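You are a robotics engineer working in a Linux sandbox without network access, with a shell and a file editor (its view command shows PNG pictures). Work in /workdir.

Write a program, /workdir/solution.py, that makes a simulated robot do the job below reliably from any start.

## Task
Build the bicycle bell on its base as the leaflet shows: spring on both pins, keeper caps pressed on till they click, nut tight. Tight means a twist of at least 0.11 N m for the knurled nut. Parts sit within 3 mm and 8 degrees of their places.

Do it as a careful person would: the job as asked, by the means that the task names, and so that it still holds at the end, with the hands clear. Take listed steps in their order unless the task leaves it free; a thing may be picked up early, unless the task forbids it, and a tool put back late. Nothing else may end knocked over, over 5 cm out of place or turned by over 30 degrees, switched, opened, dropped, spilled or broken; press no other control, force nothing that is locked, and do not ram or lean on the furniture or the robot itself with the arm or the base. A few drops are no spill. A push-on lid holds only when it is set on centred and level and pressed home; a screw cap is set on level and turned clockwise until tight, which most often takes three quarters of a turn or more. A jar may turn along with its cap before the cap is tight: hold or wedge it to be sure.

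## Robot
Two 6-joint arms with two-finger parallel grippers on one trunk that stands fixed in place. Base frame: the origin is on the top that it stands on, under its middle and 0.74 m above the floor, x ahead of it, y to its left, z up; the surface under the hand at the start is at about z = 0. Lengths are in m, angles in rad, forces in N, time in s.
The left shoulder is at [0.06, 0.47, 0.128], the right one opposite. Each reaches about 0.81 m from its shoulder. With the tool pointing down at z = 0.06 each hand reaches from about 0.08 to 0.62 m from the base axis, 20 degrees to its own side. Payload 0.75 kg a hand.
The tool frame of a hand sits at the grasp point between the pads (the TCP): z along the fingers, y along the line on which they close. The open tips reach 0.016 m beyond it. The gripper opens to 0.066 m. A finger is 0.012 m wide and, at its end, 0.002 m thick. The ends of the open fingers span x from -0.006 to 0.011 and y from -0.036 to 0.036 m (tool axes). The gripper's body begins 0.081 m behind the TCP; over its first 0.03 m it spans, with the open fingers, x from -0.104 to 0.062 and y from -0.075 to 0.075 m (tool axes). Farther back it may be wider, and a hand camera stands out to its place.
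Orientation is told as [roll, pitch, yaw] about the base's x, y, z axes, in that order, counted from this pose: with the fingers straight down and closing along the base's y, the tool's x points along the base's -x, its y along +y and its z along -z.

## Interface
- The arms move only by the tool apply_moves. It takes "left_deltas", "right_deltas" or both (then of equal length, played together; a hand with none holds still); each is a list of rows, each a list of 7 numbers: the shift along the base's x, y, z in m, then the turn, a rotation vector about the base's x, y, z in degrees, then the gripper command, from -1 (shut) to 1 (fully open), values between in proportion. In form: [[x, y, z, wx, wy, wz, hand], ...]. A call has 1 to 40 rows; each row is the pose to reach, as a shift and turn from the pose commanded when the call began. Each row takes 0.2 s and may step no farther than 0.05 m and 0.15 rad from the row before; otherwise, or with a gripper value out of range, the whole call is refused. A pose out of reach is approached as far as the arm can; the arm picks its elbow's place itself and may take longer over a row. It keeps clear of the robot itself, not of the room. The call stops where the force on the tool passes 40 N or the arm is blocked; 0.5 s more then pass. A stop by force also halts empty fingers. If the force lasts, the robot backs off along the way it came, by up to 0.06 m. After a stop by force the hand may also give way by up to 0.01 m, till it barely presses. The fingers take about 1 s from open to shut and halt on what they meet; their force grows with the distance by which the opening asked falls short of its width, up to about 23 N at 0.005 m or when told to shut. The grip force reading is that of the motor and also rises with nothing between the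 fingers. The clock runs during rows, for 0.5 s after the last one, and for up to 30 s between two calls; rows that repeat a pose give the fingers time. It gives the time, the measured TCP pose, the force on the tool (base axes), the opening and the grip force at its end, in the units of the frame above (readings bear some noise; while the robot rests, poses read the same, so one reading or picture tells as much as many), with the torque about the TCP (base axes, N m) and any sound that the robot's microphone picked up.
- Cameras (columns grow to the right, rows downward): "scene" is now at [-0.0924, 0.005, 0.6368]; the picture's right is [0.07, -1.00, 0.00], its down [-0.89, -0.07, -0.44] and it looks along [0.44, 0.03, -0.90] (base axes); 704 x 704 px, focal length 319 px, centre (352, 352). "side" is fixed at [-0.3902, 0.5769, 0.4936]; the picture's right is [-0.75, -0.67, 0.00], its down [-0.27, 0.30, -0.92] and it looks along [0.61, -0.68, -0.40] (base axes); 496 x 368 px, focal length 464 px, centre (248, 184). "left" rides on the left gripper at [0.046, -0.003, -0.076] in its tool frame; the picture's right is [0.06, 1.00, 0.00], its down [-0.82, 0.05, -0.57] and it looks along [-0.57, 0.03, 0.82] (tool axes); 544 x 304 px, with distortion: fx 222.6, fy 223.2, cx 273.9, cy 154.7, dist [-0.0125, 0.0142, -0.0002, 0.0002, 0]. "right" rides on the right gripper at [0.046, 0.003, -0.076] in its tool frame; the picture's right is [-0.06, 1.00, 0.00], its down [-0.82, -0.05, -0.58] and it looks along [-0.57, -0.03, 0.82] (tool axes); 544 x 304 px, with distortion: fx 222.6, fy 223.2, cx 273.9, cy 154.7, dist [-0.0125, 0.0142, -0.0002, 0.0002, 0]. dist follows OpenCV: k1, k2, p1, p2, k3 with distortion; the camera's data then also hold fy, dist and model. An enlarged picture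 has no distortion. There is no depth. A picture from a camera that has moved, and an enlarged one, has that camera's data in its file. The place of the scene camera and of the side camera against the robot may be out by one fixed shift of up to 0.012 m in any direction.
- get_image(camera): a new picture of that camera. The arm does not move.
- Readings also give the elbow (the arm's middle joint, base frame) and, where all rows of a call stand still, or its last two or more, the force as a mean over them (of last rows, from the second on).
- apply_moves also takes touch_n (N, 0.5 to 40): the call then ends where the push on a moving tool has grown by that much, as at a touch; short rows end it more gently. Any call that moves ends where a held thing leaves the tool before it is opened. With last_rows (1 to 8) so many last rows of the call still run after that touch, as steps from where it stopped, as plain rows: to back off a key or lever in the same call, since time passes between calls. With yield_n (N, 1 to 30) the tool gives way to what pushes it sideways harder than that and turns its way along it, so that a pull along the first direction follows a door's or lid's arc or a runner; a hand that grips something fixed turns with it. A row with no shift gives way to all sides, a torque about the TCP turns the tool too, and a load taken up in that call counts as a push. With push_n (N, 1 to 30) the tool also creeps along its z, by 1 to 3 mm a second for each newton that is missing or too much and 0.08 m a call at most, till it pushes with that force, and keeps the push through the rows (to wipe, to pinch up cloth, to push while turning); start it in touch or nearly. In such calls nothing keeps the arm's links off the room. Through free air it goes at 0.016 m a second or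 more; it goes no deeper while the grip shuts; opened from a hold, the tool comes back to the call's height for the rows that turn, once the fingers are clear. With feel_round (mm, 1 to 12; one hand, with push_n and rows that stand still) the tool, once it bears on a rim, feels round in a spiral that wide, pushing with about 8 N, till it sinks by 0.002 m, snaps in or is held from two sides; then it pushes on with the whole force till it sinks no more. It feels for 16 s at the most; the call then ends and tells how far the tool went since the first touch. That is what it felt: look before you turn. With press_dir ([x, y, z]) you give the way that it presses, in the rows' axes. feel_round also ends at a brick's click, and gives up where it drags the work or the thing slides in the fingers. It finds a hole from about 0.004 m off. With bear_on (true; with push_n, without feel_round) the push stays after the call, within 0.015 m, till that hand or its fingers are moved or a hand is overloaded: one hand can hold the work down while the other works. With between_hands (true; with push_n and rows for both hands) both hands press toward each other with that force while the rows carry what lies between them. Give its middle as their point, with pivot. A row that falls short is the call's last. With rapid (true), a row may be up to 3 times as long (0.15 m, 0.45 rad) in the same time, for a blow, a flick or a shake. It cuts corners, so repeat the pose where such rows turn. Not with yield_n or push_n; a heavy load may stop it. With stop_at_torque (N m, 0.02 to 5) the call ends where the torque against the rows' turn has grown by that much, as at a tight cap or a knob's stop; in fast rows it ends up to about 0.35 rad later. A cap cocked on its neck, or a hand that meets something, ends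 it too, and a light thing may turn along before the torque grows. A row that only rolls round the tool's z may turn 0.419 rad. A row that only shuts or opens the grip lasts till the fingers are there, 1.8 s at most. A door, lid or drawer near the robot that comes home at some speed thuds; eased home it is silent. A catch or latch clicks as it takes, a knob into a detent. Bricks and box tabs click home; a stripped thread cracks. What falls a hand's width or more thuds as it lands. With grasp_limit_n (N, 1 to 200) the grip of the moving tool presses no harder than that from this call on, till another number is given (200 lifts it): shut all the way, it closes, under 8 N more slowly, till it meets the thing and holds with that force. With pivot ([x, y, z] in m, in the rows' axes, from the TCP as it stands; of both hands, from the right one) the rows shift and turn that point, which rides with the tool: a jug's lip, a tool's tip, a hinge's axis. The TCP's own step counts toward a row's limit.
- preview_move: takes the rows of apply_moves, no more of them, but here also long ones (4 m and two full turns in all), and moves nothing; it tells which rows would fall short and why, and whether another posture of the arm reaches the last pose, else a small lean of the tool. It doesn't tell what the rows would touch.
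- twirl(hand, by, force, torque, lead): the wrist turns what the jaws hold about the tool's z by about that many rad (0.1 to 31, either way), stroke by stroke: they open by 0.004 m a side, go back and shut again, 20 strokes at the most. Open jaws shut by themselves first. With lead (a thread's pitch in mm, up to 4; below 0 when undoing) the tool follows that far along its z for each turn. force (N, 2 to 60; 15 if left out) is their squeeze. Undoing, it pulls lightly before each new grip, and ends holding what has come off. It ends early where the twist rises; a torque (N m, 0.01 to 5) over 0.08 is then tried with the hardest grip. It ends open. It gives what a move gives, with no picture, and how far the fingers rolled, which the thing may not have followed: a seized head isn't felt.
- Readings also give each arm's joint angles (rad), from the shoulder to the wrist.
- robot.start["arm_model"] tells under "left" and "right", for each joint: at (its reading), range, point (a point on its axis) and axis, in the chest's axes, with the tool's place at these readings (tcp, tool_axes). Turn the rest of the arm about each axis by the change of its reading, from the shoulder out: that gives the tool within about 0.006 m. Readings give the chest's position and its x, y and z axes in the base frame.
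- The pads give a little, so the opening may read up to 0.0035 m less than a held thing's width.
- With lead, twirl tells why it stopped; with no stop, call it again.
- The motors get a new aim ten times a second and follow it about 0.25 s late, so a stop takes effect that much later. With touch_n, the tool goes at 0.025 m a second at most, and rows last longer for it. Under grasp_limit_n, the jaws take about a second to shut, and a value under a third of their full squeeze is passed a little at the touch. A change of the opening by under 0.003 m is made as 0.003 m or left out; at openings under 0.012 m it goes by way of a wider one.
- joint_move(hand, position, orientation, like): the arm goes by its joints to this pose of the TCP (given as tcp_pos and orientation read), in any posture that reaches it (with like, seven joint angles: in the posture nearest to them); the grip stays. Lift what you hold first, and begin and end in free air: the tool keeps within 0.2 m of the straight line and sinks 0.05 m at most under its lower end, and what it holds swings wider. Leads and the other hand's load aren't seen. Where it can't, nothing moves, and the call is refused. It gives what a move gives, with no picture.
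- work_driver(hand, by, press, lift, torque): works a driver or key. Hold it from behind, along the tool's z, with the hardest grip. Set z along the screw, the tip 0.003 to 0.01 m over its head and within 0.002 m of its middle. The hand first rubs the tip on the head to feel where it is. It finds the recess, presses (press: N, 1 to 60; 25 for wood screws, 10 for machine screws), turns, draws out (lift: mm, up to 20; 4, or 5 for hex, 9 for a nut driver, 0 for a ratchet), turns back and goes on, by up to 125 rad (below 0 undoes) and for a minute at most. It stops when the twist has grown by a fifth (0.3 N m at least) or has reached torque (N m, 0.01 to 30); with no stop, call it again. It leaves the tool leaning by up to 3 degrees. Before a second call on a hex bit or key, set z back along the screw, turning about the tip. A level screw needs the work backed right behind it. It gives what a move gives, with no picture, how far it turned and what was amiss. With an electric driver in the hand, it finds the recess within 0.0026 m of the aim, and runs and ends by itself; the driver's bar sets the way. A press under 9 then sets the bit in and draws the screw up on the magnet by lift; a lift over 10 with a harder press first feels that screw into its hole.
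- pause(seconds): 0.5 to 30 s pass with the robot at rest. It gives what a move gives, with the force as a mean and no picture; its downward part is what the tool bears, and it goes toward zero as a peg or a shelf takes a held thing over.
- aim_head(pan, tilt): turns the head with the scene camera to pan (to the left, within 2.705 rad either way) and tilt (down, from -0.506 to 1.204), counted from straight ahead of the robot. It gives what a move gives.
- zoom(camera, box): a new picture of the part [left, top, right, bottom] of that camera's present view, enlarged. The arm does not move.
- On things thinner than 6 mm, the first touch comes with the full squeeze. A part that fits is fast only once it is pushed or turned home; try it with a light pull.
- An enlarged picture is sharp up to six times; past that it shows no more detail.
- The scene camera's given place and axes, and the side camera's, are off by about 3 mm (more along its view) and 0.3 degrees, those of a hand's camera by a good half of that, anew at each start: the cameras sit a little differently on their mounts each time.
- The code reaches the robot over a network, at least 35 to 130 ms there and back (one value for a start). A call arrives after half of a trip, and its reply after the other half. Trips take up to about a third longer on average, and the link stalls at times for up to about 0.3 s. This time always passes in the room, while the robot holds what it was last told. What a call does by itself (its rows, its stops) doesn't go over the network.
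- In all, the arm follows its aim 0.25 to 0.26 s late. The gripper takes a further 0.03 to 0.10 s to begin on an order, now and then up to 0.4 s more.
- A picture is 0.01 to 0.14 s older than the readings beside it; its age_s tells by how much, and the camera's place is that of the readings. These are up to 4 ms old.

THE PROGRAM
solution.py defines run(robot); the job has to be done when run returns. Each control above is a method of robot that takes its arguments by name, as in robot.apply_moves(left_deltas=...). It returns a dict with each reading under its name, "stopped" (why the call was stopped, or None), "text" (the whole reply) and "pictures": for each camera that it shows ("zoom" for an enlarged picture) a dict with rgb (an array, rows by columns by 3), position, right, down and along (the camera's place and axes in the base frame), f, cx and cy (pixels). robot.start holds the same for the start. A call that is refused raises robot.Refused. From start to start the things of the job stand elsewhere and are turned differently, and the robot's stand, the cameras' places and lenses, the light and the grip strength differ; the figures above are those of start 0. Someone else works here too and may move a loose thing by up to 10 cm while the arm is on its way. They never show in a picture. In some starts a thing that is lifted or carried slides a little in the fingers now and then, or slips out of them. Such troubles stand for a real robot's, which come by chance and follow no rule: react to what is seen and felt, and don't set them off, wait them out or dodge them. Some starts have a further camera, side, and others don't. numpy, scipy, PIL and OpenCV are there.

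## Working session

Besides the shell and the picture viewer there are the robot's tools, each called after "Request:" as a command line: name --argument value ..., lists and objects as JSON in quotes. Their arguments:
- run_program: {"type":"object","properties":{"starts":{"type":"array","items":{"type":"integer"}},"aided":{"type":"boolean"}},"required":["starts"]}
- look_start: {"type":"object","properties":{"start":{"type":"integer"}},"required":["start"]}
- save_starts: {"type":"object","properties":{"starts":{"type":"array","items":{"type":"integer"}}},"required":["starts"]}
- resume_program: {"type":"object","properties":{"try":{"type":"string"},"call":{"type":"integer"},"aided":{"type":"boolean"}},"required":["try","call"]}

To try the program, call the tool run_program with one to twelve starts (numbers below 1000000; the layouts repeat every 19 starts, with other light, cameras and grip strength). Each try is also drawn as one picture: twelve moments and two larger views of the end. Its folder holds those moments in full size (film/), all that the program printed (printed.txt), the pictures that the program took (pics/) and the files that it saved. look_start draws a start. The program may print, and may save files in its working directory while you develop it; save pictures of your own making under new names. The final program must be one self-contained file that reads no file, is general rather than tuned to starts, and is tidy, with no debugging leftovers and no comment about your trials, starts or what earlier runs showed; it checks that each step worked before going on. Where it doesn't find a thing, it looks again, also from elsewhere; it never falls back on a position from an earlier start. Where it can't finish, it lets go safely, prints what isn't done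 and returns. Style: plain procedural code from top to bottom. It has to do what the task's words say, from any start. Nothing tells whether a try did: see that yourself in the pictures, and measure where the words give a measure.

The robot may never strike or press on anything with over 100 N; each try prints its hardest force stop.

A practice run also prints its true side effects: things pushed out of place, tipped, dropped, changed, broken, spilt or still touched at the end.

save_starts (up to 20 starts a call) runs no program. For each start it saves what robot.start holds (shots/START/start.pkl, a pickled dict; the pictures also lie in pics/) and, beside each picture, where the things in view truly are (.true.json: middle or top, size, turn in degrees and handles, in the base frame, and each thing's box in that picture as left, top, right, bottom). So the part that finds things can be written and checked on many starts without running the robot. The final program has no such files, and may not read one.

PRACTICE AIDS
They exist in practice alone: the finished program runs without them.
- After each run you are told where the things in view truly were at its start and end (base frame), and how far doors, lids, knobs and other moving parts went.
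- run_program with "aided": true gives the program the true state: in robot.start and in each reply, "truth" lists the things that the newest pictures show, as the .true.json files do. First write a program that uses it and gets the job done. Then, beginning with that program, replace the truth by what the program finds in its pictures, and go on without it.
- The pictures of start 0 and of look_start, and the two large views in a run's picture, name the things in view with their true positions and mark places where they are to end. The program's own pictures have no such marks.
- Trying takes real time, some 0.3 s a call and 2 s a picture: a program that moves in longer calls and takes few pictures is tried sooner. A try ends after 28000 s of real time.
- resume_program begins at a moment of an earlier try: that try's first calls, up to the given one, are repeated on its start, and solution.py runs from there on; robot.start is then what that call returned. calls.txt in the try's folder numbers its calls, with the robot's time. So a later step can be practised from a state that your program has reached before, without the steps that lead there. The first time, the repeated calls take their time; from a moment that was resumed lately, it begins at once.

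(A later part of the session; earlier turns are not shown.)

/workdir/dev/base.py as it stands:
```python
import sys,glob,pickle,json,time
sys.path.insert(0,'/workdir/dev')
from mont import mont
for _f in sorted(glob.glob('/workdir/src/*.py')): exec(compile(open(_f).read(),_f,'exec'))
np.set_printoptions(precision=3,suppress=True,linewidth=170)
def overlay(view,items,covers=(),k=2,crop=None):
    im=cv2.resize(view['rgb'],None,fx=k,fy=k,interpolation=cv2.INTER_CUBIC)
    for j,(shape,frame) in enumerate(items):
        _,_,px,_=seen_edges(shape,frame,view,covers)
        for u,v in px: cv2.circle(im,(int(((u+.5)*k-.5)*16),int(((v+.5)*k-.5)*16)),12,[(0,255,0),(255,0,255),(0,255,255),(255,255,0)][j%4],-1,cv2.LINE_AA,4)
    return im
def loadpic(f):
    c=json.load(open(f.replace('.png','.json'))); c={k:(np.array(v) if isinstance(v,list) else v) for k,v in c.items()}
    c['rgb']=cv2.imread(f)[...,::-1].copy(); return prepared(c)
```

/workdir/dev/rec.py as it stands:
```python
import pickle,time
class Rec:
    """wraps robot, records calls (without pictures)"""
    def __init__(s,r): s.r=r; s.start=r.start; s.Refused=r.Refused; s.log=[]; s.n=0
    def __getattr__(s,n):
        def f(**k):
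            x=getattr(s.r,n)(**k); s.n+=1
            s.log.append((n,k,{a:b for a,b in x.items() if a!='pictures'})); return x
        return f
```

```bash
cd /workdir; ls; ls src dev runs; cat src/40_arm.py; cat solution.py
```

```text
dev
pics
runs
shots
solution.py
src
start0
dev:
__pycache__
b1.pkl
b2.pkl
base.py
mo.py
mont.py
pm.py
rec.py
tri.py

runs:
002_start3
003_start3
004_start15
005_start15
006_start15
007_start1
007_start15
007_start8

src:
00_head.py
10_geom.py
20_shapes.py
30_fit.py
40_arm.py
# ---------------------------------------------------------------- moving the arms
# Friction lets each joint rest anywhere within a dead band around its command. Each hand keeps an
# estimate of the middle and the half width of these bands and leads its commands by them.

JOINTS = [0, 1, 3, 4, 5, 6]
DOWN = np.diag([-1.0, 1.0, -1.0])
FULL_OPENING = 0.066
BANDS = np.array([3.3, 19.0, 10.0, 16.0, 4.5, 3.3]) * 1e-3


def new_hand(robot, name):
    model, chest = robot.start["arm_model"][name], np.array(robot.start["chest position"])
    side = 1 if name == "left" else -1
    along = unit(np.array([-0.574, 0.0343 * side, 0.818]))
    right = unit(np.cross(np.cross(along, [0.0595 * side, 0.998, 0]), along))
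    hand = dict(
        robot=robot, name=name, side=side, grip=1.0, lean=np.eye(3), tips=np.array([0, 0, 0.016]),
        zero=np.array(model["at"])[JOINTS], limits=np.array(model["range"])[JOINTS],
        pivots=np.array(model["point"])[JOINTS] + chest, axes=unit(np.array(model["axis"])[JOINTS]),
        home=pose(np.array(model["tcp"]) + chest, Rotation.from_matrix(np.array(model["tool_axes"]).T).as_matrix()),
        mount=pose([0.0464, -0.0028 * side, -0.0757 - 0.0005 * side], np.array([right, np.cross(along, right), along]).T),
        friction=np.c_[np.zeros(6), BANDS],
        doubt=np.array([np.diag([0.006 ** 2, (0.3 * band) ** 2]) for band in BANDS]))
    take_readings(hand, robot.start)
    hand["command"] = hand["read"].copy()
    return hand


def forward(hand, angles):
    """Tool pose and Jacobian at these joint angles."""
    frame, axes, pivots = np.eye(4), [], []
    for axis, pivot, angle in zip(hand["axes"], hand["pivots"], angles - hand["zero"]):
        axes.append(frame[:3, :3] @ axis)
        pivots.append(carry(frame, pivot))
        rotation = turn(axis * angle)
        frame = frame @ pose(pivot - rotation @ pivot, rotation)
    frame = frame @ hand["home"]
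    return frame, np.c_[np.cross(axes, frame[:3, 3] - pivots), axes].T


def solve_arm(hand, target, angles):
    """Joint angles for a tool pose, sought from the given ones, and whether they reach it."""
    for _ in range(25):
        frame, jacobian = forward(hand, angles)
        miss = gap(frame, target)
        if np.abs(miss).max() < 2e-6:
            return angles, True
        step = np.linalg.solve(jacobian.T @ jacobian + 1e-6 * np.eye(6), jacobian.T @ miss)
        angles = angles + step / max(1.0, np.abs(step).max() / 0.5)
    return angles, False


def take_readings(hand, reply):
    name = hand["name"]
    hand["read"] = pose(reply[name + "_tcp_pos"],
                        Rotation.from_euler("xyz", reply[name + "_orientation"]).as_matrix() @ DOWN)
    hand["angles"] = solve_arm(hand, hand["read"], np.array(reply[name + "_joint angles"])[JOINTS])[0]
    hand["opening"] = reply[name + "_gripper_width"]
    hand["force"] = np.array(reply[name + "_ft_force"])
    hand["reply"] = reply


def grip_frame(hand):
    """Where the middle of the fingertips is, with the hand's true lean."""
    return pose(hand["read"][:3, 3], hand["lean"] @ hand["read"][:3, :3]) @ pose(hand["tips"])


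def as_read(hand, frame):
    """The tool pose that the readings show when the fingertips are at this frame."""
    tool = frame @ pose(-hand["tips"])
    return pose(tool[:3, 3], hand["lean"].T @ tool[:3, :3])


def send(hand, commands, **options):
    """Plays commanded tool poses, with as many rows between them as the step limits need."""
    poses, last = [], hand["command"]
    for command in commands:
        step = gap(last, command)
        count = max(1, math.ceil(norm(step[:3]) / 0.035), math.ceil(norm(step[3:]) / 0.14))
        poses += [nudged(last, step * (index + 1) / count) for index in range(count)]
        last = command
    while poses:
        steps = np.array([gap(hand["command"], item) for item in poses[:40]])
        count = len(steps) if np.linalg.norm(steps[:, 3:], axis=1).max() < 2.8 else 19
        rows = np.c_[steps[:count, :3], np.degrees(steps[:count, 3:]), np.full(count, hand["grip"])]
        reply = hand["robot"].apply_moves(**{hand["name"] + "_deltas": rows.tolist()}, **options)
        hand["command"], poses = poses[count - 1], poses[count:]
        take_readings(hand, reply)
        if reply["stopped"]:
            lose_command(hand)
            break
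    return hand["reply"]


def lose_command(hand):
    """After a call that left the command somewhere unknown, starts again from the readings."""
    hand["command"] = forward(hand, hand["angles"] + hand["friction"][:, 0])[0]
    hand["doubt"][:, 0, 0] += BANDS ** 2


def learn_friction(hand, before, asked, pushed):
    """Updates the dead bands from how far each joint stayed behind its last command."""
    moved, trail = hand["angles"] - before, pushed - hand["angles"]
    for joint in range(6):
        state, doubt = hand["friction"][joint], hand["doubt"][joint]
        doubt += np.diag([0.0003 ** 2 + (0.01 * norm(moved)) ** 2, (0.02 * BANDS[joint]) ** 2])
        if abs(moved[joint]) > 0.001:
            way = np.sign(asked[joint] if abs(moved[joint]) > 0.03 else moved[joint])
            seen, noise = trail[joint], 0.0006
        elif abs(asked[joint]) > 0.0008:
            way = np.sign(asked[joint])
            seen, noise = trail[joint] + way * 0.5 * math.sqrt(doubt.trace()), 0.0006
        else:
            continue
        slope = np.array([1.0, way])
        gain = doubt @ slope / (slope @ doubt @ slope + noise ** 2)
        state += gain * (seen - slope @ state)
        state[1] = np.clip(state[1], 0.25 * BANDS[joint], 3 * BANDS[joint])
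        if abs(moved[joint]) > 0.001:
            doubt -= np.outer(gain, slope @ doubt)


def glide(hand, frame, pace=0.01, learn=True):
    """Moves the fingertips straight to a nearby frame, by at most pace (m) a row, and slackens there."""
    start, before = hand["read"], hand["angles"]
    step = gap(start, as_read(hand, frame))
    count = max(1, math.ceil(norm(step[:3]) / pace), math.ceil(norm(step[3:]) / 0.1))
    middle, band = hand["friction"].T
    path = [before]
    for index in range(count):
        path.append(solve_arm(hand, nudged(start, step * (index + 1) / count), path[-1])[0])
    ways = np.clip(np.diff(path, axis=0) * count / 0.0005, -1, 1)
    pushes = [before + middle + 0.8 * ways[0] * band] * (count > 1) + list(path[1:] + middle + ways * band)
    reply = send(hand, [forward(hand, angles)[0] for angles in pushes + pushes[-1:] * 2 + [path[-1] + middle]])
    if learn and not reply["stopped"]:
        learn_friction(hand, before, (path[-1] - path[-2]) * count, pushes[-1])


def settle(hand, frame, within=0.25 * MM, tries=6, pace=0.01):
    """Brings the fingertips to a frame by the readings. Tells whether they got there."""
    for _ in range(tries):
        miss = gap(grip_frame(hand), frame)
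        if norm(miss[:3] * [1, 1, 0.6]) < within and norm(miss[3:]) < 0.004 + 12 * within:
            return True
        glide(hand, frame, pace)
    return norm(gap(grip_frame(hand), frame)[:3]) < 2 * within

exec(open('/workdir/dev/base.py').read())
from rec import Rec
def run(robot):
    robot=Rec(robot); H={n:new_hand(robot,n) for n in('left','right')}; out=dict(truth=robot.start['truth'],start={k:v for k,v in robot.start.items() if k!='pictures'},pics=[],steps=[])
    for h in H.values(): send(h,[pose([h['read'][0,3],h['read'][1,3],.3],DOWN),pose([.26,.47*h['side'],.28],DOWN)])
    sc=prepared(robot.zoom(camera='scene',box=[0,0,704,704])['pictures']['zoom'])
    def zoom(cam,box,tag):
        p=robot.zoom(camera=cam,box=[float(b) for b in box])['pictures']['zoom']; out['pics'].append((tag,p)); return prepared(p)
    out['pics'].append(('all',{k:sc[k] for k in('rgb','position','right','down','along','f','cx','cy')}))
    for y in (.3,0,-.3):
        u,v=project(sc,[.23,y,0]); r=sc['f']*.36; zoom('scene',[u-r,v-r,u+r,v+r],'tile')
    im=sc['smooth']; m=((im[...,2]>1.5*im[...,0]+8)&(im[...,2]>1.25*im[...,1])).astype(np.uint8)
    n,lab,st,ce=cv2.connectedComponentsWithStats(m); X=at_height(sc,ce,.06)
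    ok=[i for i in range(1,n) if abs(X[i,1])<.25 and 0.05<X[i,0]<.42]; i=max(ok,key=lambda i:st[i,4])
    u,v=ce[i]; z=zoom('scene',[u-59,v-59,u+59,v+59],'stand'); S=stand_shape()
    B,m,_=locate(S,[pose([*X[i,:2],.078])@spun(z=a)@pose([-.062,0,0]) for a in range(0,360,6) if abs(wrapped(a-90,180))<35],[z],spread(5,3,.3,3),.02)
    print('scene base',B[:3,3],yaw_of(B),round(m,2)); out['B']=B
    D=dish_shape(); rng=np.random.default_rng(1)
    for name,yaws in (('left',(-85,-20)),('right',(85,20))):
        h=H[name]
        for yaw in yaws:
            R=spun(z=yaw)[:3,:3]@DOWN; F=pose(B[:3,3]+[0,0,.06]+R@[-.028,0,0],R)
            send(h,[as_read(h,pose([*F[:2,3],.22],R))]*2); settle(h,F,1*MM,2)
            w=zoom(name,[274-150,25,274+150,195],'dish'); G,m,C=locate(D,[B],[w],spread(5,5,3,3),.03)
            print(name,yaw,'dish-scene',gap(B,G)[:3]*1e3,np.degrees(gap(B,G)[3:]),round(m,2))
            out['steps'].append(('dish',name,h['angles'],h['read'],G))
            if abs(yaw)>50:
                res=[]
                for k in range(7):
                    F=shifted(F,np.array([*rng.normal(0,1.5 if k%2 else .5,2),[0,4,0,-6,0,8,-6][k]])*MM); e=[]
                    for _ in range(3):
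                        glide(h,F,.003); e.append(norm(gap(grip_frame(h),F)[:3])*1e3)
                        out['steps'].append(('glide',name,h['angles'],h['read'],h['command'],robot.n))
                    res.append(np.round(e,2))
                print('  err',*res); print('  fr',h['friction'].T*1e3)
        send(h,[shifted(h['command'],[0,0,.1]),pose([.26,.47*h['side'],.28],DOWN)])
    out['log']=robot.log; pickle.dump(out,open('out.pkl','wb'))
```

```bash
cd /workdir; cat src/00_head.py src/10_geom.py src/20_shapes.py src/30_fit.py; cat dev/base.py dev/rec.py
```

```text
import math

import cv2
import numpy as np
from scipy.spatial import ConvexHull
from scipy.spatial.transform import Rotation

MM = 0.001

# ---------------------------------------------------------------- poses

def turn(vector):
    """Rotation matrix of a rotation vector."""
    return cv2.Rodrigues(np.asarray(vector, float))[0]


def turn_of(matrix):
    """Rotation vector of a rotation matrix."""
    return Rotation.from_matrix(matrix[:3, :3]).as_rotvec()


def pose(position=(0, 0, 0), rotation=None):
    result = np.eye(4)
    result[:3, 3] = position
    if rotation is not None:
        result[:3, :3] = rotation
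    return result


def spun(x=0.0, y=0.0, z=0.0):
    """Pose that only turns, by a rotation vector in degrees."""
    return pose(rotation=turn(np.radians([x, y, z])))


def inverse(frame):
    return pose(-frame[:3, :3].T @ frame[:3, 3], frame[:3, :3].T)


def carry(frame, points):
    return np.asarray(points) @ frame[:3, :3].T + frame[:3, 3]


def shifted(frame, shift):
    return pose(frame[:3, 3] + shift, frame[:3, :3])


def nudged(frame, step):
    """The frame shifted and turned about its own origin, in the outer axes."""
    return pose(frame[:3, 3] + step[:3], turn(step[3:]) @ frame[:3, :3])


def gap(start, end):
    """The step with which nudged() takes start to end."""
    return np.r_[end[:3, 3] - start[:3, 3], turn_of(end[:3, :3] @ start[:3, :3].T)]


def norm(vector):
    return float(np.linalg.norm(vector))


def unit(vectors):
    return vectors / (np.linalg.norm(vectors, axis=-1, keepdims=True) + 1e-12)


def lean_of(frame):
    """Angle in degrees between the frame's z and straight up."""
    return math.degrees(math.acos(np.clip(frame[2, 2], -1, 1)))


def yaw_of(frame):
    return math.degrees(math.atan2(frame[1, 0] - frame[0, 1], frame[0, 0] + frame[1, 1]))


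def wrapped(angle, period=360.0):
    return (angle + period / 2) % period - period / 2


# ---------------------------------------------------------------- shapes
# A shape holds points on its sharp edges (with tangents), cones and smooth hulls whose
# outlines depend on the view, and convex solids for hiding and collision. Sizes are given in mm.

def new_shape(step=0.6):
    return dict(step=step, points=[], tangents=[], probes=[], cones=[], hulls=[], solids=[])


def add_edge(shape, points, tangents, probes):
    shape["points"].append(points * MM)
    shape["tangents"].append(unit(tangents))
    shape["probes"].append(probes * MM)


def add_solid(shape, corners):
    corners = np.asarray(corners, float) * MM
    planes = np.unique(ConvexHull(corners).equations.round(7), axis=0)
    middle = corners.mean(0)
    shape["solids"].append(dict(planes=planes, corners=corners, middle=middle,
                                radius=np.linalg.norm(corners - middle, axis=1).max()))


def round_points(x, y, radius, z, count, start=0.0, end=360.0):
    angles = np.radians(start + (end - start) * (np.arange(count) + 0.5) / count)
    return np.c_[x + radius * np.cos(angles), y + radius * np.sin(angles), np.full(count, z)]


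def add_circle(shape, x, y, radius, z, side=0, start=0.0, end=360.0):
    """A round edge; side is +1 for an upper edge, -1 for a lower one and 0 for a bore's mouth."""
    count = max(12, int(math.radians(end - start) * round(radius) / shape["step"]))
    points = round_points(x, y, radius, z, count, start, end)
    outward = unit(points - [x, y, z])
    probes = points + 0.2 * (outward - [0, 0, side]) if side else points + [0, 0, 1e3]
    add_edge(shape, points, np.cross([0, 0, 1], outward), probes)


def add_line(shape, start, end, probe=(0, 0, 1e3)):
    start, end = np.asarray(start, float), np.asarray(end, float)
    count = max(1, int(round(norm(end - start)) / shape["step"]))
    points = start + (end - start) * ((np.arange(count) + 0.5) / count)[:, None]
    add_edge(shape, points, np.tile(end - start, (count, 1)), points + probe)


def add_lathe(shape, x, y, profile):
    """A turned body; the profile lists (radius, height) from the bottom up."""
    for index, (radius, z) in enumerate(profile):
        rises = index + 1 < len(profile) and profile[index + 1][1] > z
        add_circle(shape, x, y, radius, z, -1 if rises else 1)
        if rises:
            upper, top = profile[index + 1]
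            shape["cones"].append((np.eye(3), *np.array([x, y, radius, z, upper, top]) * MM))
            add_solid(shape, np.r_[round_points(x, y, radius, z, 16), round_points(x, y, upper, top, 16)])


def add_tube(shape, radius, start, end, z):
    """A cylinder that lies along x."""
    axes = np.array([[0, 1, 0], [0, 0, 1], [1, 0, 0]], float)
    shape["cones"].append((axes, *np.array([0, z, radius, start, radius, end]) * MM))
    add_solid(shape, np.r_[round_points(0, z, radius, start, 12), round_points(0, z, radius, end, 12)] @ axes)


def add_prism(shape, outline, bottom, top, solid=True, posts=True):
    """An upright prism over a counter-clockwise outline."""
    outline = np.asarray(outline, float)
    for here, there in zip(outline, np.roll(outline, -1, 0)):
        outward = 0.2 * unit(np.array([there[1] - here[1], here[0] - there[0]]))
        add_line(shape, [*here, top], [*there, top], [*outward, -0.2])
        add_line(shape, [*here, bottom], [*there, bottom], [*outward, 0.2])
        if posts:
            add_line(shape, [*here, bottom], [*here, top], [*outward, 0])
    if solid:
        add_solid(shape, [[*corner, z] for corner in outline for z in (bottom, top)])


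def add_smooth(shape, profile):
    """A smooth convex turned body, of which only the outline shows."""
    shape["hulls"].append(np.concatenate([round_points(0, 0, r, z, 120) for r, z in profile]) * MM)
    add_solid(shape, np.concatenate([round_points(0, 0, r - 0.2, z, 16) for r, z in profile[::2]]))


def bar(angle, near, far, half, half_far=None):
    """Outline of a bar that points away from the origin at an angle in degrees."""
    half_far = half if half_far is None else half_far
    corners = np.array([[near, -half], [far, -half_far], [far, half_far], [near, half]])
    return corners @ spun(z=angle)[:2, :2].T


def box(left, right, front, back):
    return [[left, front], [right, front], [right, back], [left, back]]


def teeth(count, root, tip, phase, foot=0.33, crest=0.12):
    offsets = np.array([-foot, -crest, crest, foot])
    angles = ((np.arange(count)[:, None] + offsets) * 2 * np.pi / count).ravel() + math.radians(phase)
    return np.tile([root, tip, tip, root], count)[:, None] * np.c_[np.cos(angles), np.sin(angles)]


def depth_in(solid, points):
    """How deep each point lies in the solid; negative outside."""
    return -(points @ solid["planes"][:, :3].T + solid["planes"][:, 3]).max(1)


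def finish(shape):
    """Joins the edge lists and drops the edges that a neighbouring solid makes flush."""
    points, tangents, probes = (np.concatenate(shape[key]) for key in ("points", "tangents", "probes"))
    keep = np.ones(len(points), bool)
    for solid in shape["solids"]:
        keep &= depth_in(solid, probes) < 0
    shape.update(points=points[keep], tangents=tangents[keep], probes=None)
    return shape


def hidden(shape, frame, eye, points, slack=0.0):
    """Which of the points the shape at this frame hides from the eye."""
    local = inverse(frame)
    eye, points = carry(local, eye), carry(local, points)
    rays = unit(eye - points)
    points = points + 0.3 * MM * rays
    result = np.zeros(len(points), bool)
    for solid in shape["solids"]:
        apart = np.linalg.norm(np.cross(solid["middle"] - points, rays), axis=1)
        near = np.flatnonzero((apart < solid["radius"] + slack) & ~result)
        if len(near):
            normals = solid["planes"][:, :3].T
            outside = points[near] @ normals + solid["planes"][:, 3] + 0.04 * MM - slack
            rates = rays[near] @ normals
            reach = -outside / np.where(np.abs(rates) < 1e-9, 1e-9, rates)
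            enters = np.where(rates < -1e-9, reach, 0).max(1).clip(0)
            leaves = np.where(rates >= -1e-9, reach, np.inf).min(1)
            result[near] = enters < leaves
    return result


def outlines(shape, eye):
    """Points and tangents of all edges and outlines for an eye in the shape's own frame."""
    points, tangents = [shape["points"]], [shape["tangents"]]
    for axes, x, y, r0, z0, r1, z1 in shape["cones"]:
        ex, ey, ez = axes @ eye
        cosine = (r0 + (r1 - r0) * (ez - z0) / (z1 - z0)) / max(math.hypot(ex - x, ey - y), 1e-9)
        if abs(cosine) < 0.98:
            count = max(1, int(round((z1 - z0) / MM) / shape["step"]))
            for sign in (-1, 1):
                angle = math.atan2(ey - y, ex - x) + sign * math.acos(cosine)
                c, s = math.cos(angle), math.sin(angle)
                low, high = np.array([[x + r0 * c, y + r0 * s, z0], [x + r1 * c, y + r1 * s, z1]]) @ axes
                points.append(low + (high - low) * ((np.arange(count) + 0.5) / count)[:, None])
                tangents.append(np.tile(unit(high - low), (count, 1)))
    for cloud in shape["hulls"]:
        along = unit(cloud.mean(0) - eye)
        first = unit(np.cross(along, [0.31, 0.95, 0.02]))
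        angles = np.linspace(0, 2 * np.pi, 120, endpoint=False)[:, None]
        ways = np.cos(angles) * first + np.sin(angles) * np.cross(along, first)
        flat = (cloud - eye) / ((cloud - eye) @ along)[:, None]
        points.append(cloud[(flat @ ways.T).argmax(0)])
        tangents.append(np.cross(along, ways))
    return np.concatenate(points), np.concatenate(tangents)

# The bell's frame: origin in the middle of the dish's floor, x toward the stand's blue block.
DISH_HEIGHT = 78 * MM
LEVER_PIN, GEAR_PIN, SPRING_PIN = (-23.0, -2.0), (0.0, 20.5), (17.0, -20.0)


def add_pin(shape, x, y, radius, bottom, top):
    add_lathe(shape, x, y, [(radius, bottom), (radius, top - 1.5), (radius / 2, top)])


def add_dish(shape):
    add_lathe(shape, 0, 0, [(37, -3), (37, 0)])
    start, end = 230.0, 545.0
    for radius, z in ((37, 4), (35.5, 4), (35.5, 0)):
        add_circle(shape, 0, 0, radius, z, 0, start, end)
    angles = np.linspace(start, end, 19)
    for first, second in zip(angles, angles[1:]):
        feet = [bar(angle, 0, radius, 0)[1] for angle in (first, second) for radius in (35.95, 37.3)]
        add_solid(shape, [[*foot, z] for foot in feet for z in (-0.5, 4)])
    for angle in (start, end):
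        inner, outer = bar(angle, 35.5, 37, 0)[:2]
        add_line(shape, [*inner, 4], [*outer, 4])
        add_line(shape, [*outer, 0], [*outer, 4])
    add_lathe(shape, 0, 0, [(4.5, 0), (4.5, 32.3), (4.0, 33)])
    add_lathe(shape, 0, 0, [(2.5, 33), (2.5, 50.7), (1.5, 51.9)])
    add_pin(shape, *LEVER_PIN, 2.0, 0, 9.2)
    add_pin(shape, *GEAR_PIN, 2.0, 0, 9.2)
    add_lathe(shape, *SPRING_PIN, [(3.6, 0), (3.6, 2.6)])
    add_pin(shape, *SPRING_PIN, 1.5, 2.6, 8.5)


def dish_shape():
    shape = new_shape(0.9)
    add_dish(shape)
    return finish(shape)


def stand_shape():
    shape = new_shape(1.5)
    add_dish(shape)
    add_tube(shape, 11, -42, 80, -16)
    add_prism(shape, box(51, 73, -17, 17), -72, -1)
    add_prism(shape, box(23, 101, -44, 44), -78, -72)
    for x, y in box(30, 94, -37, 37):
        add_lathe(shape, x, y, [(4.3, -72), (4.3, -71.5)])
    return finish(shape)


def lever_shape():
    shape = new_shape(0.6)
    add_lathe(shape, 0, 0, [(6, 0), (6, 8.5)])
    add_circle(shape, 0, 0, 2.2, 8.5)
    for angle, length in ((228.0, 35.2), (295.1, 17.0)):
        outline = bar(angle, 0, length, 3.85)
        add_prism(shape, outline, 0, 2.5, posts=False)
        add_lathe(shape, *outline[1:3].mean(0), [(3.85, 0), (3.85, 2.5)])
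    add_pin(shape, *bar(295.1, 0, 17.0, 0)[1], 1.5, 2.5, 8.5)
    add_prism(shape, bar(54.1, 3, 26.8, 0.8, 6.7), 0, 2.5, posts=False)
    add_prism(shape, bar(228.0, 31.7, 48.6, 2.4), 1.0, 16)
    return finish(shape)


def spring_shape():
    shape = new_shape(0.4)
    for x in (-16.6, 16.6):
        add_circle(shape, x, 0, 3.3, 0.4)
        add_circle(shape, x, 0, 2.25, 0.4)
        add_solid(shape, np.r_[round_points(x, 0, 3.3, -0.4, 12), round_points(x, 0, 3.3, 0.4, 12)])
    add_tube(shape, 2.8, -11, 11, 0)
    return finish(shape)


def gear_shape():
    shape = new_shape(0.5)
    add_prism(shape, teeth(22, 11.3, 13.0, 0, 0.4, 0.13), 4.0, 8.5, solid=False, posts=False)
    add_circle(shape, 0, 0, 2.2, 8.5)
    add_solid(shape, np.r_[round_points(0, 0, 12, 4.3, 22), round_points(0, 0, 12, 8.5, 22)])
    add_solid(shape, np.r_[round_points(0, 0, 5, 0, 12), round_points(0, 0, 5, 4.3, 12)])
    return finish(shape)


def rotor_shape():
    shape = new_shape(0.6)
    add_solid(shape, np.r_[round_points(0, 0, 7.3, 0, 12), round_points(0, 0, 7.3, 9, 12)])
    add_lathe(shape, 0, 0, [(7, 9), (7, 26)])
    add_circle(shape, 0, 0, 4.8, 26)
    add_prism(shape, bar(0, -21, 21, 4), 10.5, 13.5, posts=False)
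    for x in (-21, 21):
        add_lathe(shape, x, 0, [(7.5, 10.5), (7.5, 13.5)])
        add_lathe(shape, x, 0, [(2.7, 13.5), (2.7, 17.5)])
        add_pin(shape, x, 0, 2.0, 17.5, 23)
    return finish(shape)


def ring_shape():
    shape = new_shape(0.5)
    add_lathe(shape, 0, 0, [(9, 0.3), (9, 2.7), (8.7, 3)])
    add_circle(shape, 0, 0, 3.5, 3)
    return finish(shape)


def cap_shape():
    shape = new_shape(0.4)
    add_lathe(shape, 0, 0, [(6, 0), (6, 7), (5, 8)])
    return finish(shape)


def dome_shape():
    shape = new_shape(0.8)
    add_smooth(shape, [(40, 0)] + [(40 * math.cos(a), 3 + 23 * math.sin(a))
                                   for a in np.radians([0, 10, 20, 30, 40, 50, 60, 73])])
    add_lathe(shape, 0, 0, [(12, 25), (12, 34), (11, 35)])
    add_circle(shape, 0, 0, 2.8, 35)
    return finish(shape)


def nut_shape():
    shape = new_shape(0.5)
    add_lathe(shape, 0, 0, [(8, 0), (8, 9)])
    add_smooth(shape, [(7.4 * math.cos(a), 9 + 4.8 * math.sin(a)) for a in np.radians([0, 15, 30, 45, 60, 75, 88])])
    return finish(shape)


def finger_corners(opening, side, back):
    """The corners of a finger's cross-section so many mm behind its tip, in the grip frame."""
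    inner, outer = opening / MM / 2 + 0.1 * back, opening / MM / 2 + 1.75 + 0.42 * back
    near, far = 4.92 + 0.21 * back, -4.92 - 0.37 * back
    return np.array([[x, side * y, -back] for x, y in ((near, inner), (near, outer), (far, outer), (far, inner))])


def fingers_shape(opening):
    """Both fingers in the grip frame: the tool's axes, with the origin midway between the tips."""
    shape = new_shape(0.7)
    for side in (-1, 1):
        tip, middle = finger_corners(opening, side, 0), finger_corners(opening, side, 26)
        for index in range(4):
            add_line(shape, tip[index], tip[index - 1])
            add_line(shape, tip[index], middle[index])
        add_solid(shape, np.r_[tip, finger_corners(opening, side, 70)])
    return finish(shape)

# ---------------------------------------------------------------- fitting shapes to pictures

def prepared(picture):
    """Adds the camera's pose and the colour gradients to a picture."""
    axes = np.array([picture["right"], picture["down"], picture["along"]]).T
    view = dict(picture, frame=pose(picture["position"], Rotation.from_matrix(axes).as_matrix()))
    smooth = cv2.GaussianBlur(picture["rgb"].astype(np.float32), (0, 0), 0.9)
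    gain = 1.0 / (cv2.blur(smooth.mean(2), (9, 9)) + 60.0)[..., None]
    view["smooth"] = smooth
    view["gx"] = cv2.Sobel(smooth, cv2.CV_32F, 1, 0, scale=0.125) * gain
    view["gy"] = cv2.Sobel(smooth, cv2.CV_32F, 0, 1, scale=0.125) * gain
    view["grain"] = max(0.003, float(np.median(np.sqrt((view["gx"][::3, ::3] ** 2).sum(2)))))
    return view


def project(view, points):
    local = carry(inverse(view["frame"]), points)
    return local[..., :2] / local[..., 2:].clip(1e-3) * view["f"] + [view["cx"], view["cy"]] - 0.5


def sight(view, pixels):
    """Directions of the lines of sight through pixels."""
    flat = (np.asarray(pixels, float) + 0.5 - [view["cx"], view["cy"]]) / view["f"]
    return unit(np.concatenate([flat, np.ones_like(flat[..., :1])], -1) @ view["frame"][:3, :3].T)


def at_height(view, pixels, height):
    rays, eye = sight(view, pixels), view["frame"][:3, 3]
    return eye + rays * (height - eye[2]) / rays[..., 2:]


def seen_edges(shape, frame, view, covers=(), border=2):
    """The shape's edge points that show in a view: their numbers, places, pixels and normals."""
    eye = view["frame"][:3, 3]
    points, tangents = outlines(shape, carry(inverse(frame), eye))
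    points, tangents = carry(frame, points), tangents @ frame[:3, :3].T
    pixels = project(view, points)
    ways = project(view, points + 0.1 * MM * tangents) - pixels
    height, width = view["rgb"].shape[:2]
    lengths = np.linalg.norm(ways, axis=1) * np.linalg.norm(points - eye, axis=1) / (0.1 * MM * view["f"])
    keep = np.flatnonzero((pixels > border).all(1) & (pixels < [width - 1 - border, height - 1 - border]).all(1)
                          & (lengths > 0.3))
    keep = keep[~hidden(shape, frame, eye, points[keep])]
    for cover, place, slack in covers:
        keep = keep[~hidden(cover, place, eye, points[keep], slack)]
    return keep, points[keep], pixels[keep], unit(ways[keep]) @ [[0, 1], [-1, 0]]


def edge_peaks(view, pixels, normals, reach):
    """Offsets and strengths (0 to 1) of the picture's edges along each normal."""
    steps = np.arange(-reach - 1, reach + 2, dtype=np.float32)
    ways = normals @ [[0, -1], [1, 0]]
    spots = (pixels[:, None] + steps[None, :, None] * normals[:, None]).astype(np.float32)
    gx = gy = 0
    for slide in (-1.5, 0.0, 1.5):
        grid = spots + (slide * ways[:, None]).astype(np.float32)
        gx = gx + cv2.remap(view["gx"], grid, None, cv2.INTER_LINEAR) / 3
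        gy = gy + cv2.remap(view["gy"], grid, None, cv2.INTER_LINEAR) / 3
    across = np.linalg.norm(gx * normals[:, None, :1] + gy * normals[:, None, 1:], axis=2)
    along = np.linalg.norm(gx * ways[:, None, :1] + gy * ways[:, None, 1:], axis=2)
    before, here, after = across[:, :-2], across[:, 1:-1], across[:, 2:]
    offsets = steps[1:-1] + 0.5 * (before - after) / np.minimum(before - 2 * here + after, -1e-9)
    excess = (here - 2.0 * along[:, 1:-1] - view["grain"]).clip(0)
    peaks = (here > before) & (here >= after)
    return np.where(peaks, offsets, 0), peaks * excess / (excess + 0.012)


def edge_slopes(view, origin, points, normals):
    """How each edge moves along its normal, in pixels, when the shape is nudged."""
    local = carry(inverse(view["frame"]), points)
    slopes = np.c_[normals, -(normals * local[:, :2]).sum(1) / local[:, 2]] * view["f"] / local[:, 2:]
    slopes = slopes @ view["frame"][:3, :3].T
    return np.c_[slopes, np.cross(points - origin, slopes)]


def spread(across, up, tilt, yaw):
    """Covariance of a pose from spreads in mm and degrees."""
    return np.diag(np.r_[np.array([across, across, up]) * MM, np.radians([tilt, tilt, yaw])] ** 2)


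def refine(shape, frame, views, prior, covariance, covers=(), widths=(4.0, 2.0, 1.0, 0.7)):
    """Pulls the shape's edges onto the pictures' edges. Gives the frame, the match and its covariance."""
    stiffness = np.linalg.inv(covariance)
    match, hessian = 0.0, stiffness
    for width in widths:
        found = []
        for view in views:
            _, points, pixels, normals = seen_edges(shape, frame, view, covers)
            if len(points):
                found.append((edge_slopes(view, frame[:3, 3], points, normals),
                              *edge_peaks(view, pixels, normals, int(2.5 * width + 1.5))))
        if sum(len(item[0]) for item in found) < 12:
            return frame, 0.0, covariance
        slopes, offsets, strengths = (np.concatenate(items) for items in zip(*found))
        step, off_prior = np.zeros(6), gap(prior, frame)
        for _ in range(5):
            misses = offsets - (slopes @ step)[:, None]
            pulls = strengths * np.exp(-0.5 * (misses / width) ** 2)
            totals = pulls.sum(1)
            aims = (pulls * offsets).sum(1) / (totals + 1e-9)
            weights = totals / (totals + 0.3) * min(0.5, 100 / len(slopes)) / width ** 2
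            hessian = slopes.T @ (weights[:, None] * slopes) + stiffness
            step = np.linalg.solve(hessian, slopes.T @ (weights * aims) - stiffness @ off_prior)
        match = float(pulls.max(1).mean())
        frame = nudged(frame, step)
    return frame, match, np.linalg.inv(hessian)


def edge_maps(view):
    """For each of twelve directions, how strong an edge lies near each pixel."""
    if "maps" not in view:
        gx, gy = view["gx"], view["gy"]
        xx, xy, yy = (gx * gx).sum(2), (gx * gy).sum(2), (gy * gy).sum(2)
        view["maps"] = []
        for angle in np.arange(12) * np.pi / 12:
            c, s = math.cos(angle), math.sin(angle)
            across = (c * c * xx + 2 * c * s * xy + s * s * yy).clip(0)
            excess = (np.sqrt(across) - 1.5 * np.sqrt((xx + yy - across).clip(0)) - 1.5 * view["grain"]).clip(0)
            near = cv2.GaussianBlur(cv2.dilate(excess / (excess + 0.015), np.ones((3, 3), np.uint8)), (0, 0), 1.0)
            view["maps"].append(near - 0.6 * cv2.blur(near, (21, 21)))
    return view["maps"]


def slide(shape, frame, view, reach, covers=(), count=1):
    """Slides the shape's edges over the picture, up to reach pixels. Gives the best scores and pixel shifts."""
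    _, _, pixels, normals = seen_edges(shape, frame, view, covers, border=-reach // 2)
    if len(pixels) < 12:
        return []
    chosen = np.linspace(0, len(pixels) - 1, min(len(pixels), 300)).astype(int)
    bins = np.round(np.arctan2(normals[chosen, 1], normals[chosen, 0]) * 12 / np.pi).astype(int) % 12
    maps, (height, width) = edge_maps(view), view["rgb"].shape[:2]
    scores = np.zeros((2 * reach + 1, 2 * reach + 1), np.float32)
    for (u, v), index in zip(np.round(pixels[chosen]).astype(int) - reach, bins):
        left, top = max(u, 0), max(v, 0)
        right, bottom = min(u + 2 * reach + 1, width), min(v + 2 * reach + 1, height)
        if right > left and bottom > top:
            scores[top - v:bottom - v, left - u:right - u] += maps[index][top:bottom, left:right]
    best = []
    for _ in range(count):
        _, score, _, spot = cv2.minMaxLoc(scores)
        best.append((score / len(chosen), np.array(spot) - reach))
        cv2.circle(scores, spot, 6, -1e3, -1)
    return best


def moved_in_view(frame, view, shift, covariance):
    """The likeliest shift of the frame that moves its image by so many pixels."""
    origin = frame[:3, 3]
    start, eye = project(view, origin), view["frame"][:3, 3]
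    ray = sight(view, start + shift)
    stiffness = np.linalg.inv(covariance[:3, :3])
    return shifted(frame, eye + ray * (ray @ stiffness @ (origin - eye)) / (ray @ stiffness @ ray) - origin)


def locate(shape, guesses, views, covariance, reach, covers=(), tries=3):
    """Best fit near any of the guessed frames, searched within reach (m) in the first view."""
    view, starts = views[0], []
    for guess in guesses:
        pixels = int(np.clip(reach * view["f"] / norm(guess[:3, 3] - view["frame"][:3, 3]), 3, 200))
        for score, shift in slide(shape, guess, view, pixels, covers, 2):
            starts.append((score, moved_in_view(guess, view, shift, covariance)))
    starts.sort(key=lambda item: -item[0])
    fits = [refine(shape, start, views, start, covariance, covers)
            for score, start in starts[:tries] if score >= 0.6 * starts[0][0]]
    return max(fits, key=lambda item: item[1], default=(guesses[0], 0.0, covariance))

import sys,glob,pickle,json,time
sys.path.insert(0,'/workdir/dev')
from mont import mont
for _f in sorted(glob.glob('/workdir/src/*.py')): exec(compile(open(_f).read(),_f,'exec'))
np.set_printoptions(precision=3,suppress=True,linewidth=170)
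def overlay(view,items,covers=(),k=2,crop=None):
    im=cv2.resize(view['rgb'],None,fx=k,fy=k,interpolation=cv2.INTER_CUBIC)
    for j,(shape,frame) in enumerate(items):
        _,_,px,_=seen_edges(shape,frame,view,covers)
        for u,v in px: cv2.circle(im,(int(((u+.5)*k-.5)*16),int(((v+.5)*k-.5)*16)),12,[(0,255,0),(255,0,255),(0,255,255),(255,255,0)][j%4],-1,cv2.LINE_AA,4)
    return im
def loadpic(f):
    c=json.load(open(f.replace('.png','.json'))); c={k:(np.array(v) if isinstance(v,list) else v) for k,v in c.items()}
    c['rgb']=cv2.imread(f)[...,::-1].copy(); return prepared(c)
import pickle,time
class Rec:
    """wraps robot, records calls (without pictures)"""
    def __init__(s,r): s.r=r; s.start=r.start; s.Refused=r.Refused; s.log=[]; s.n=0
    def __getattr__(s,n):
        def f(**k):
            x=getattr(s.r,n)(**k); s.n+=1
            s.log.append((n,k,{a:b for a,b in x.items() if a!='pictures'})); return x
        return f
```

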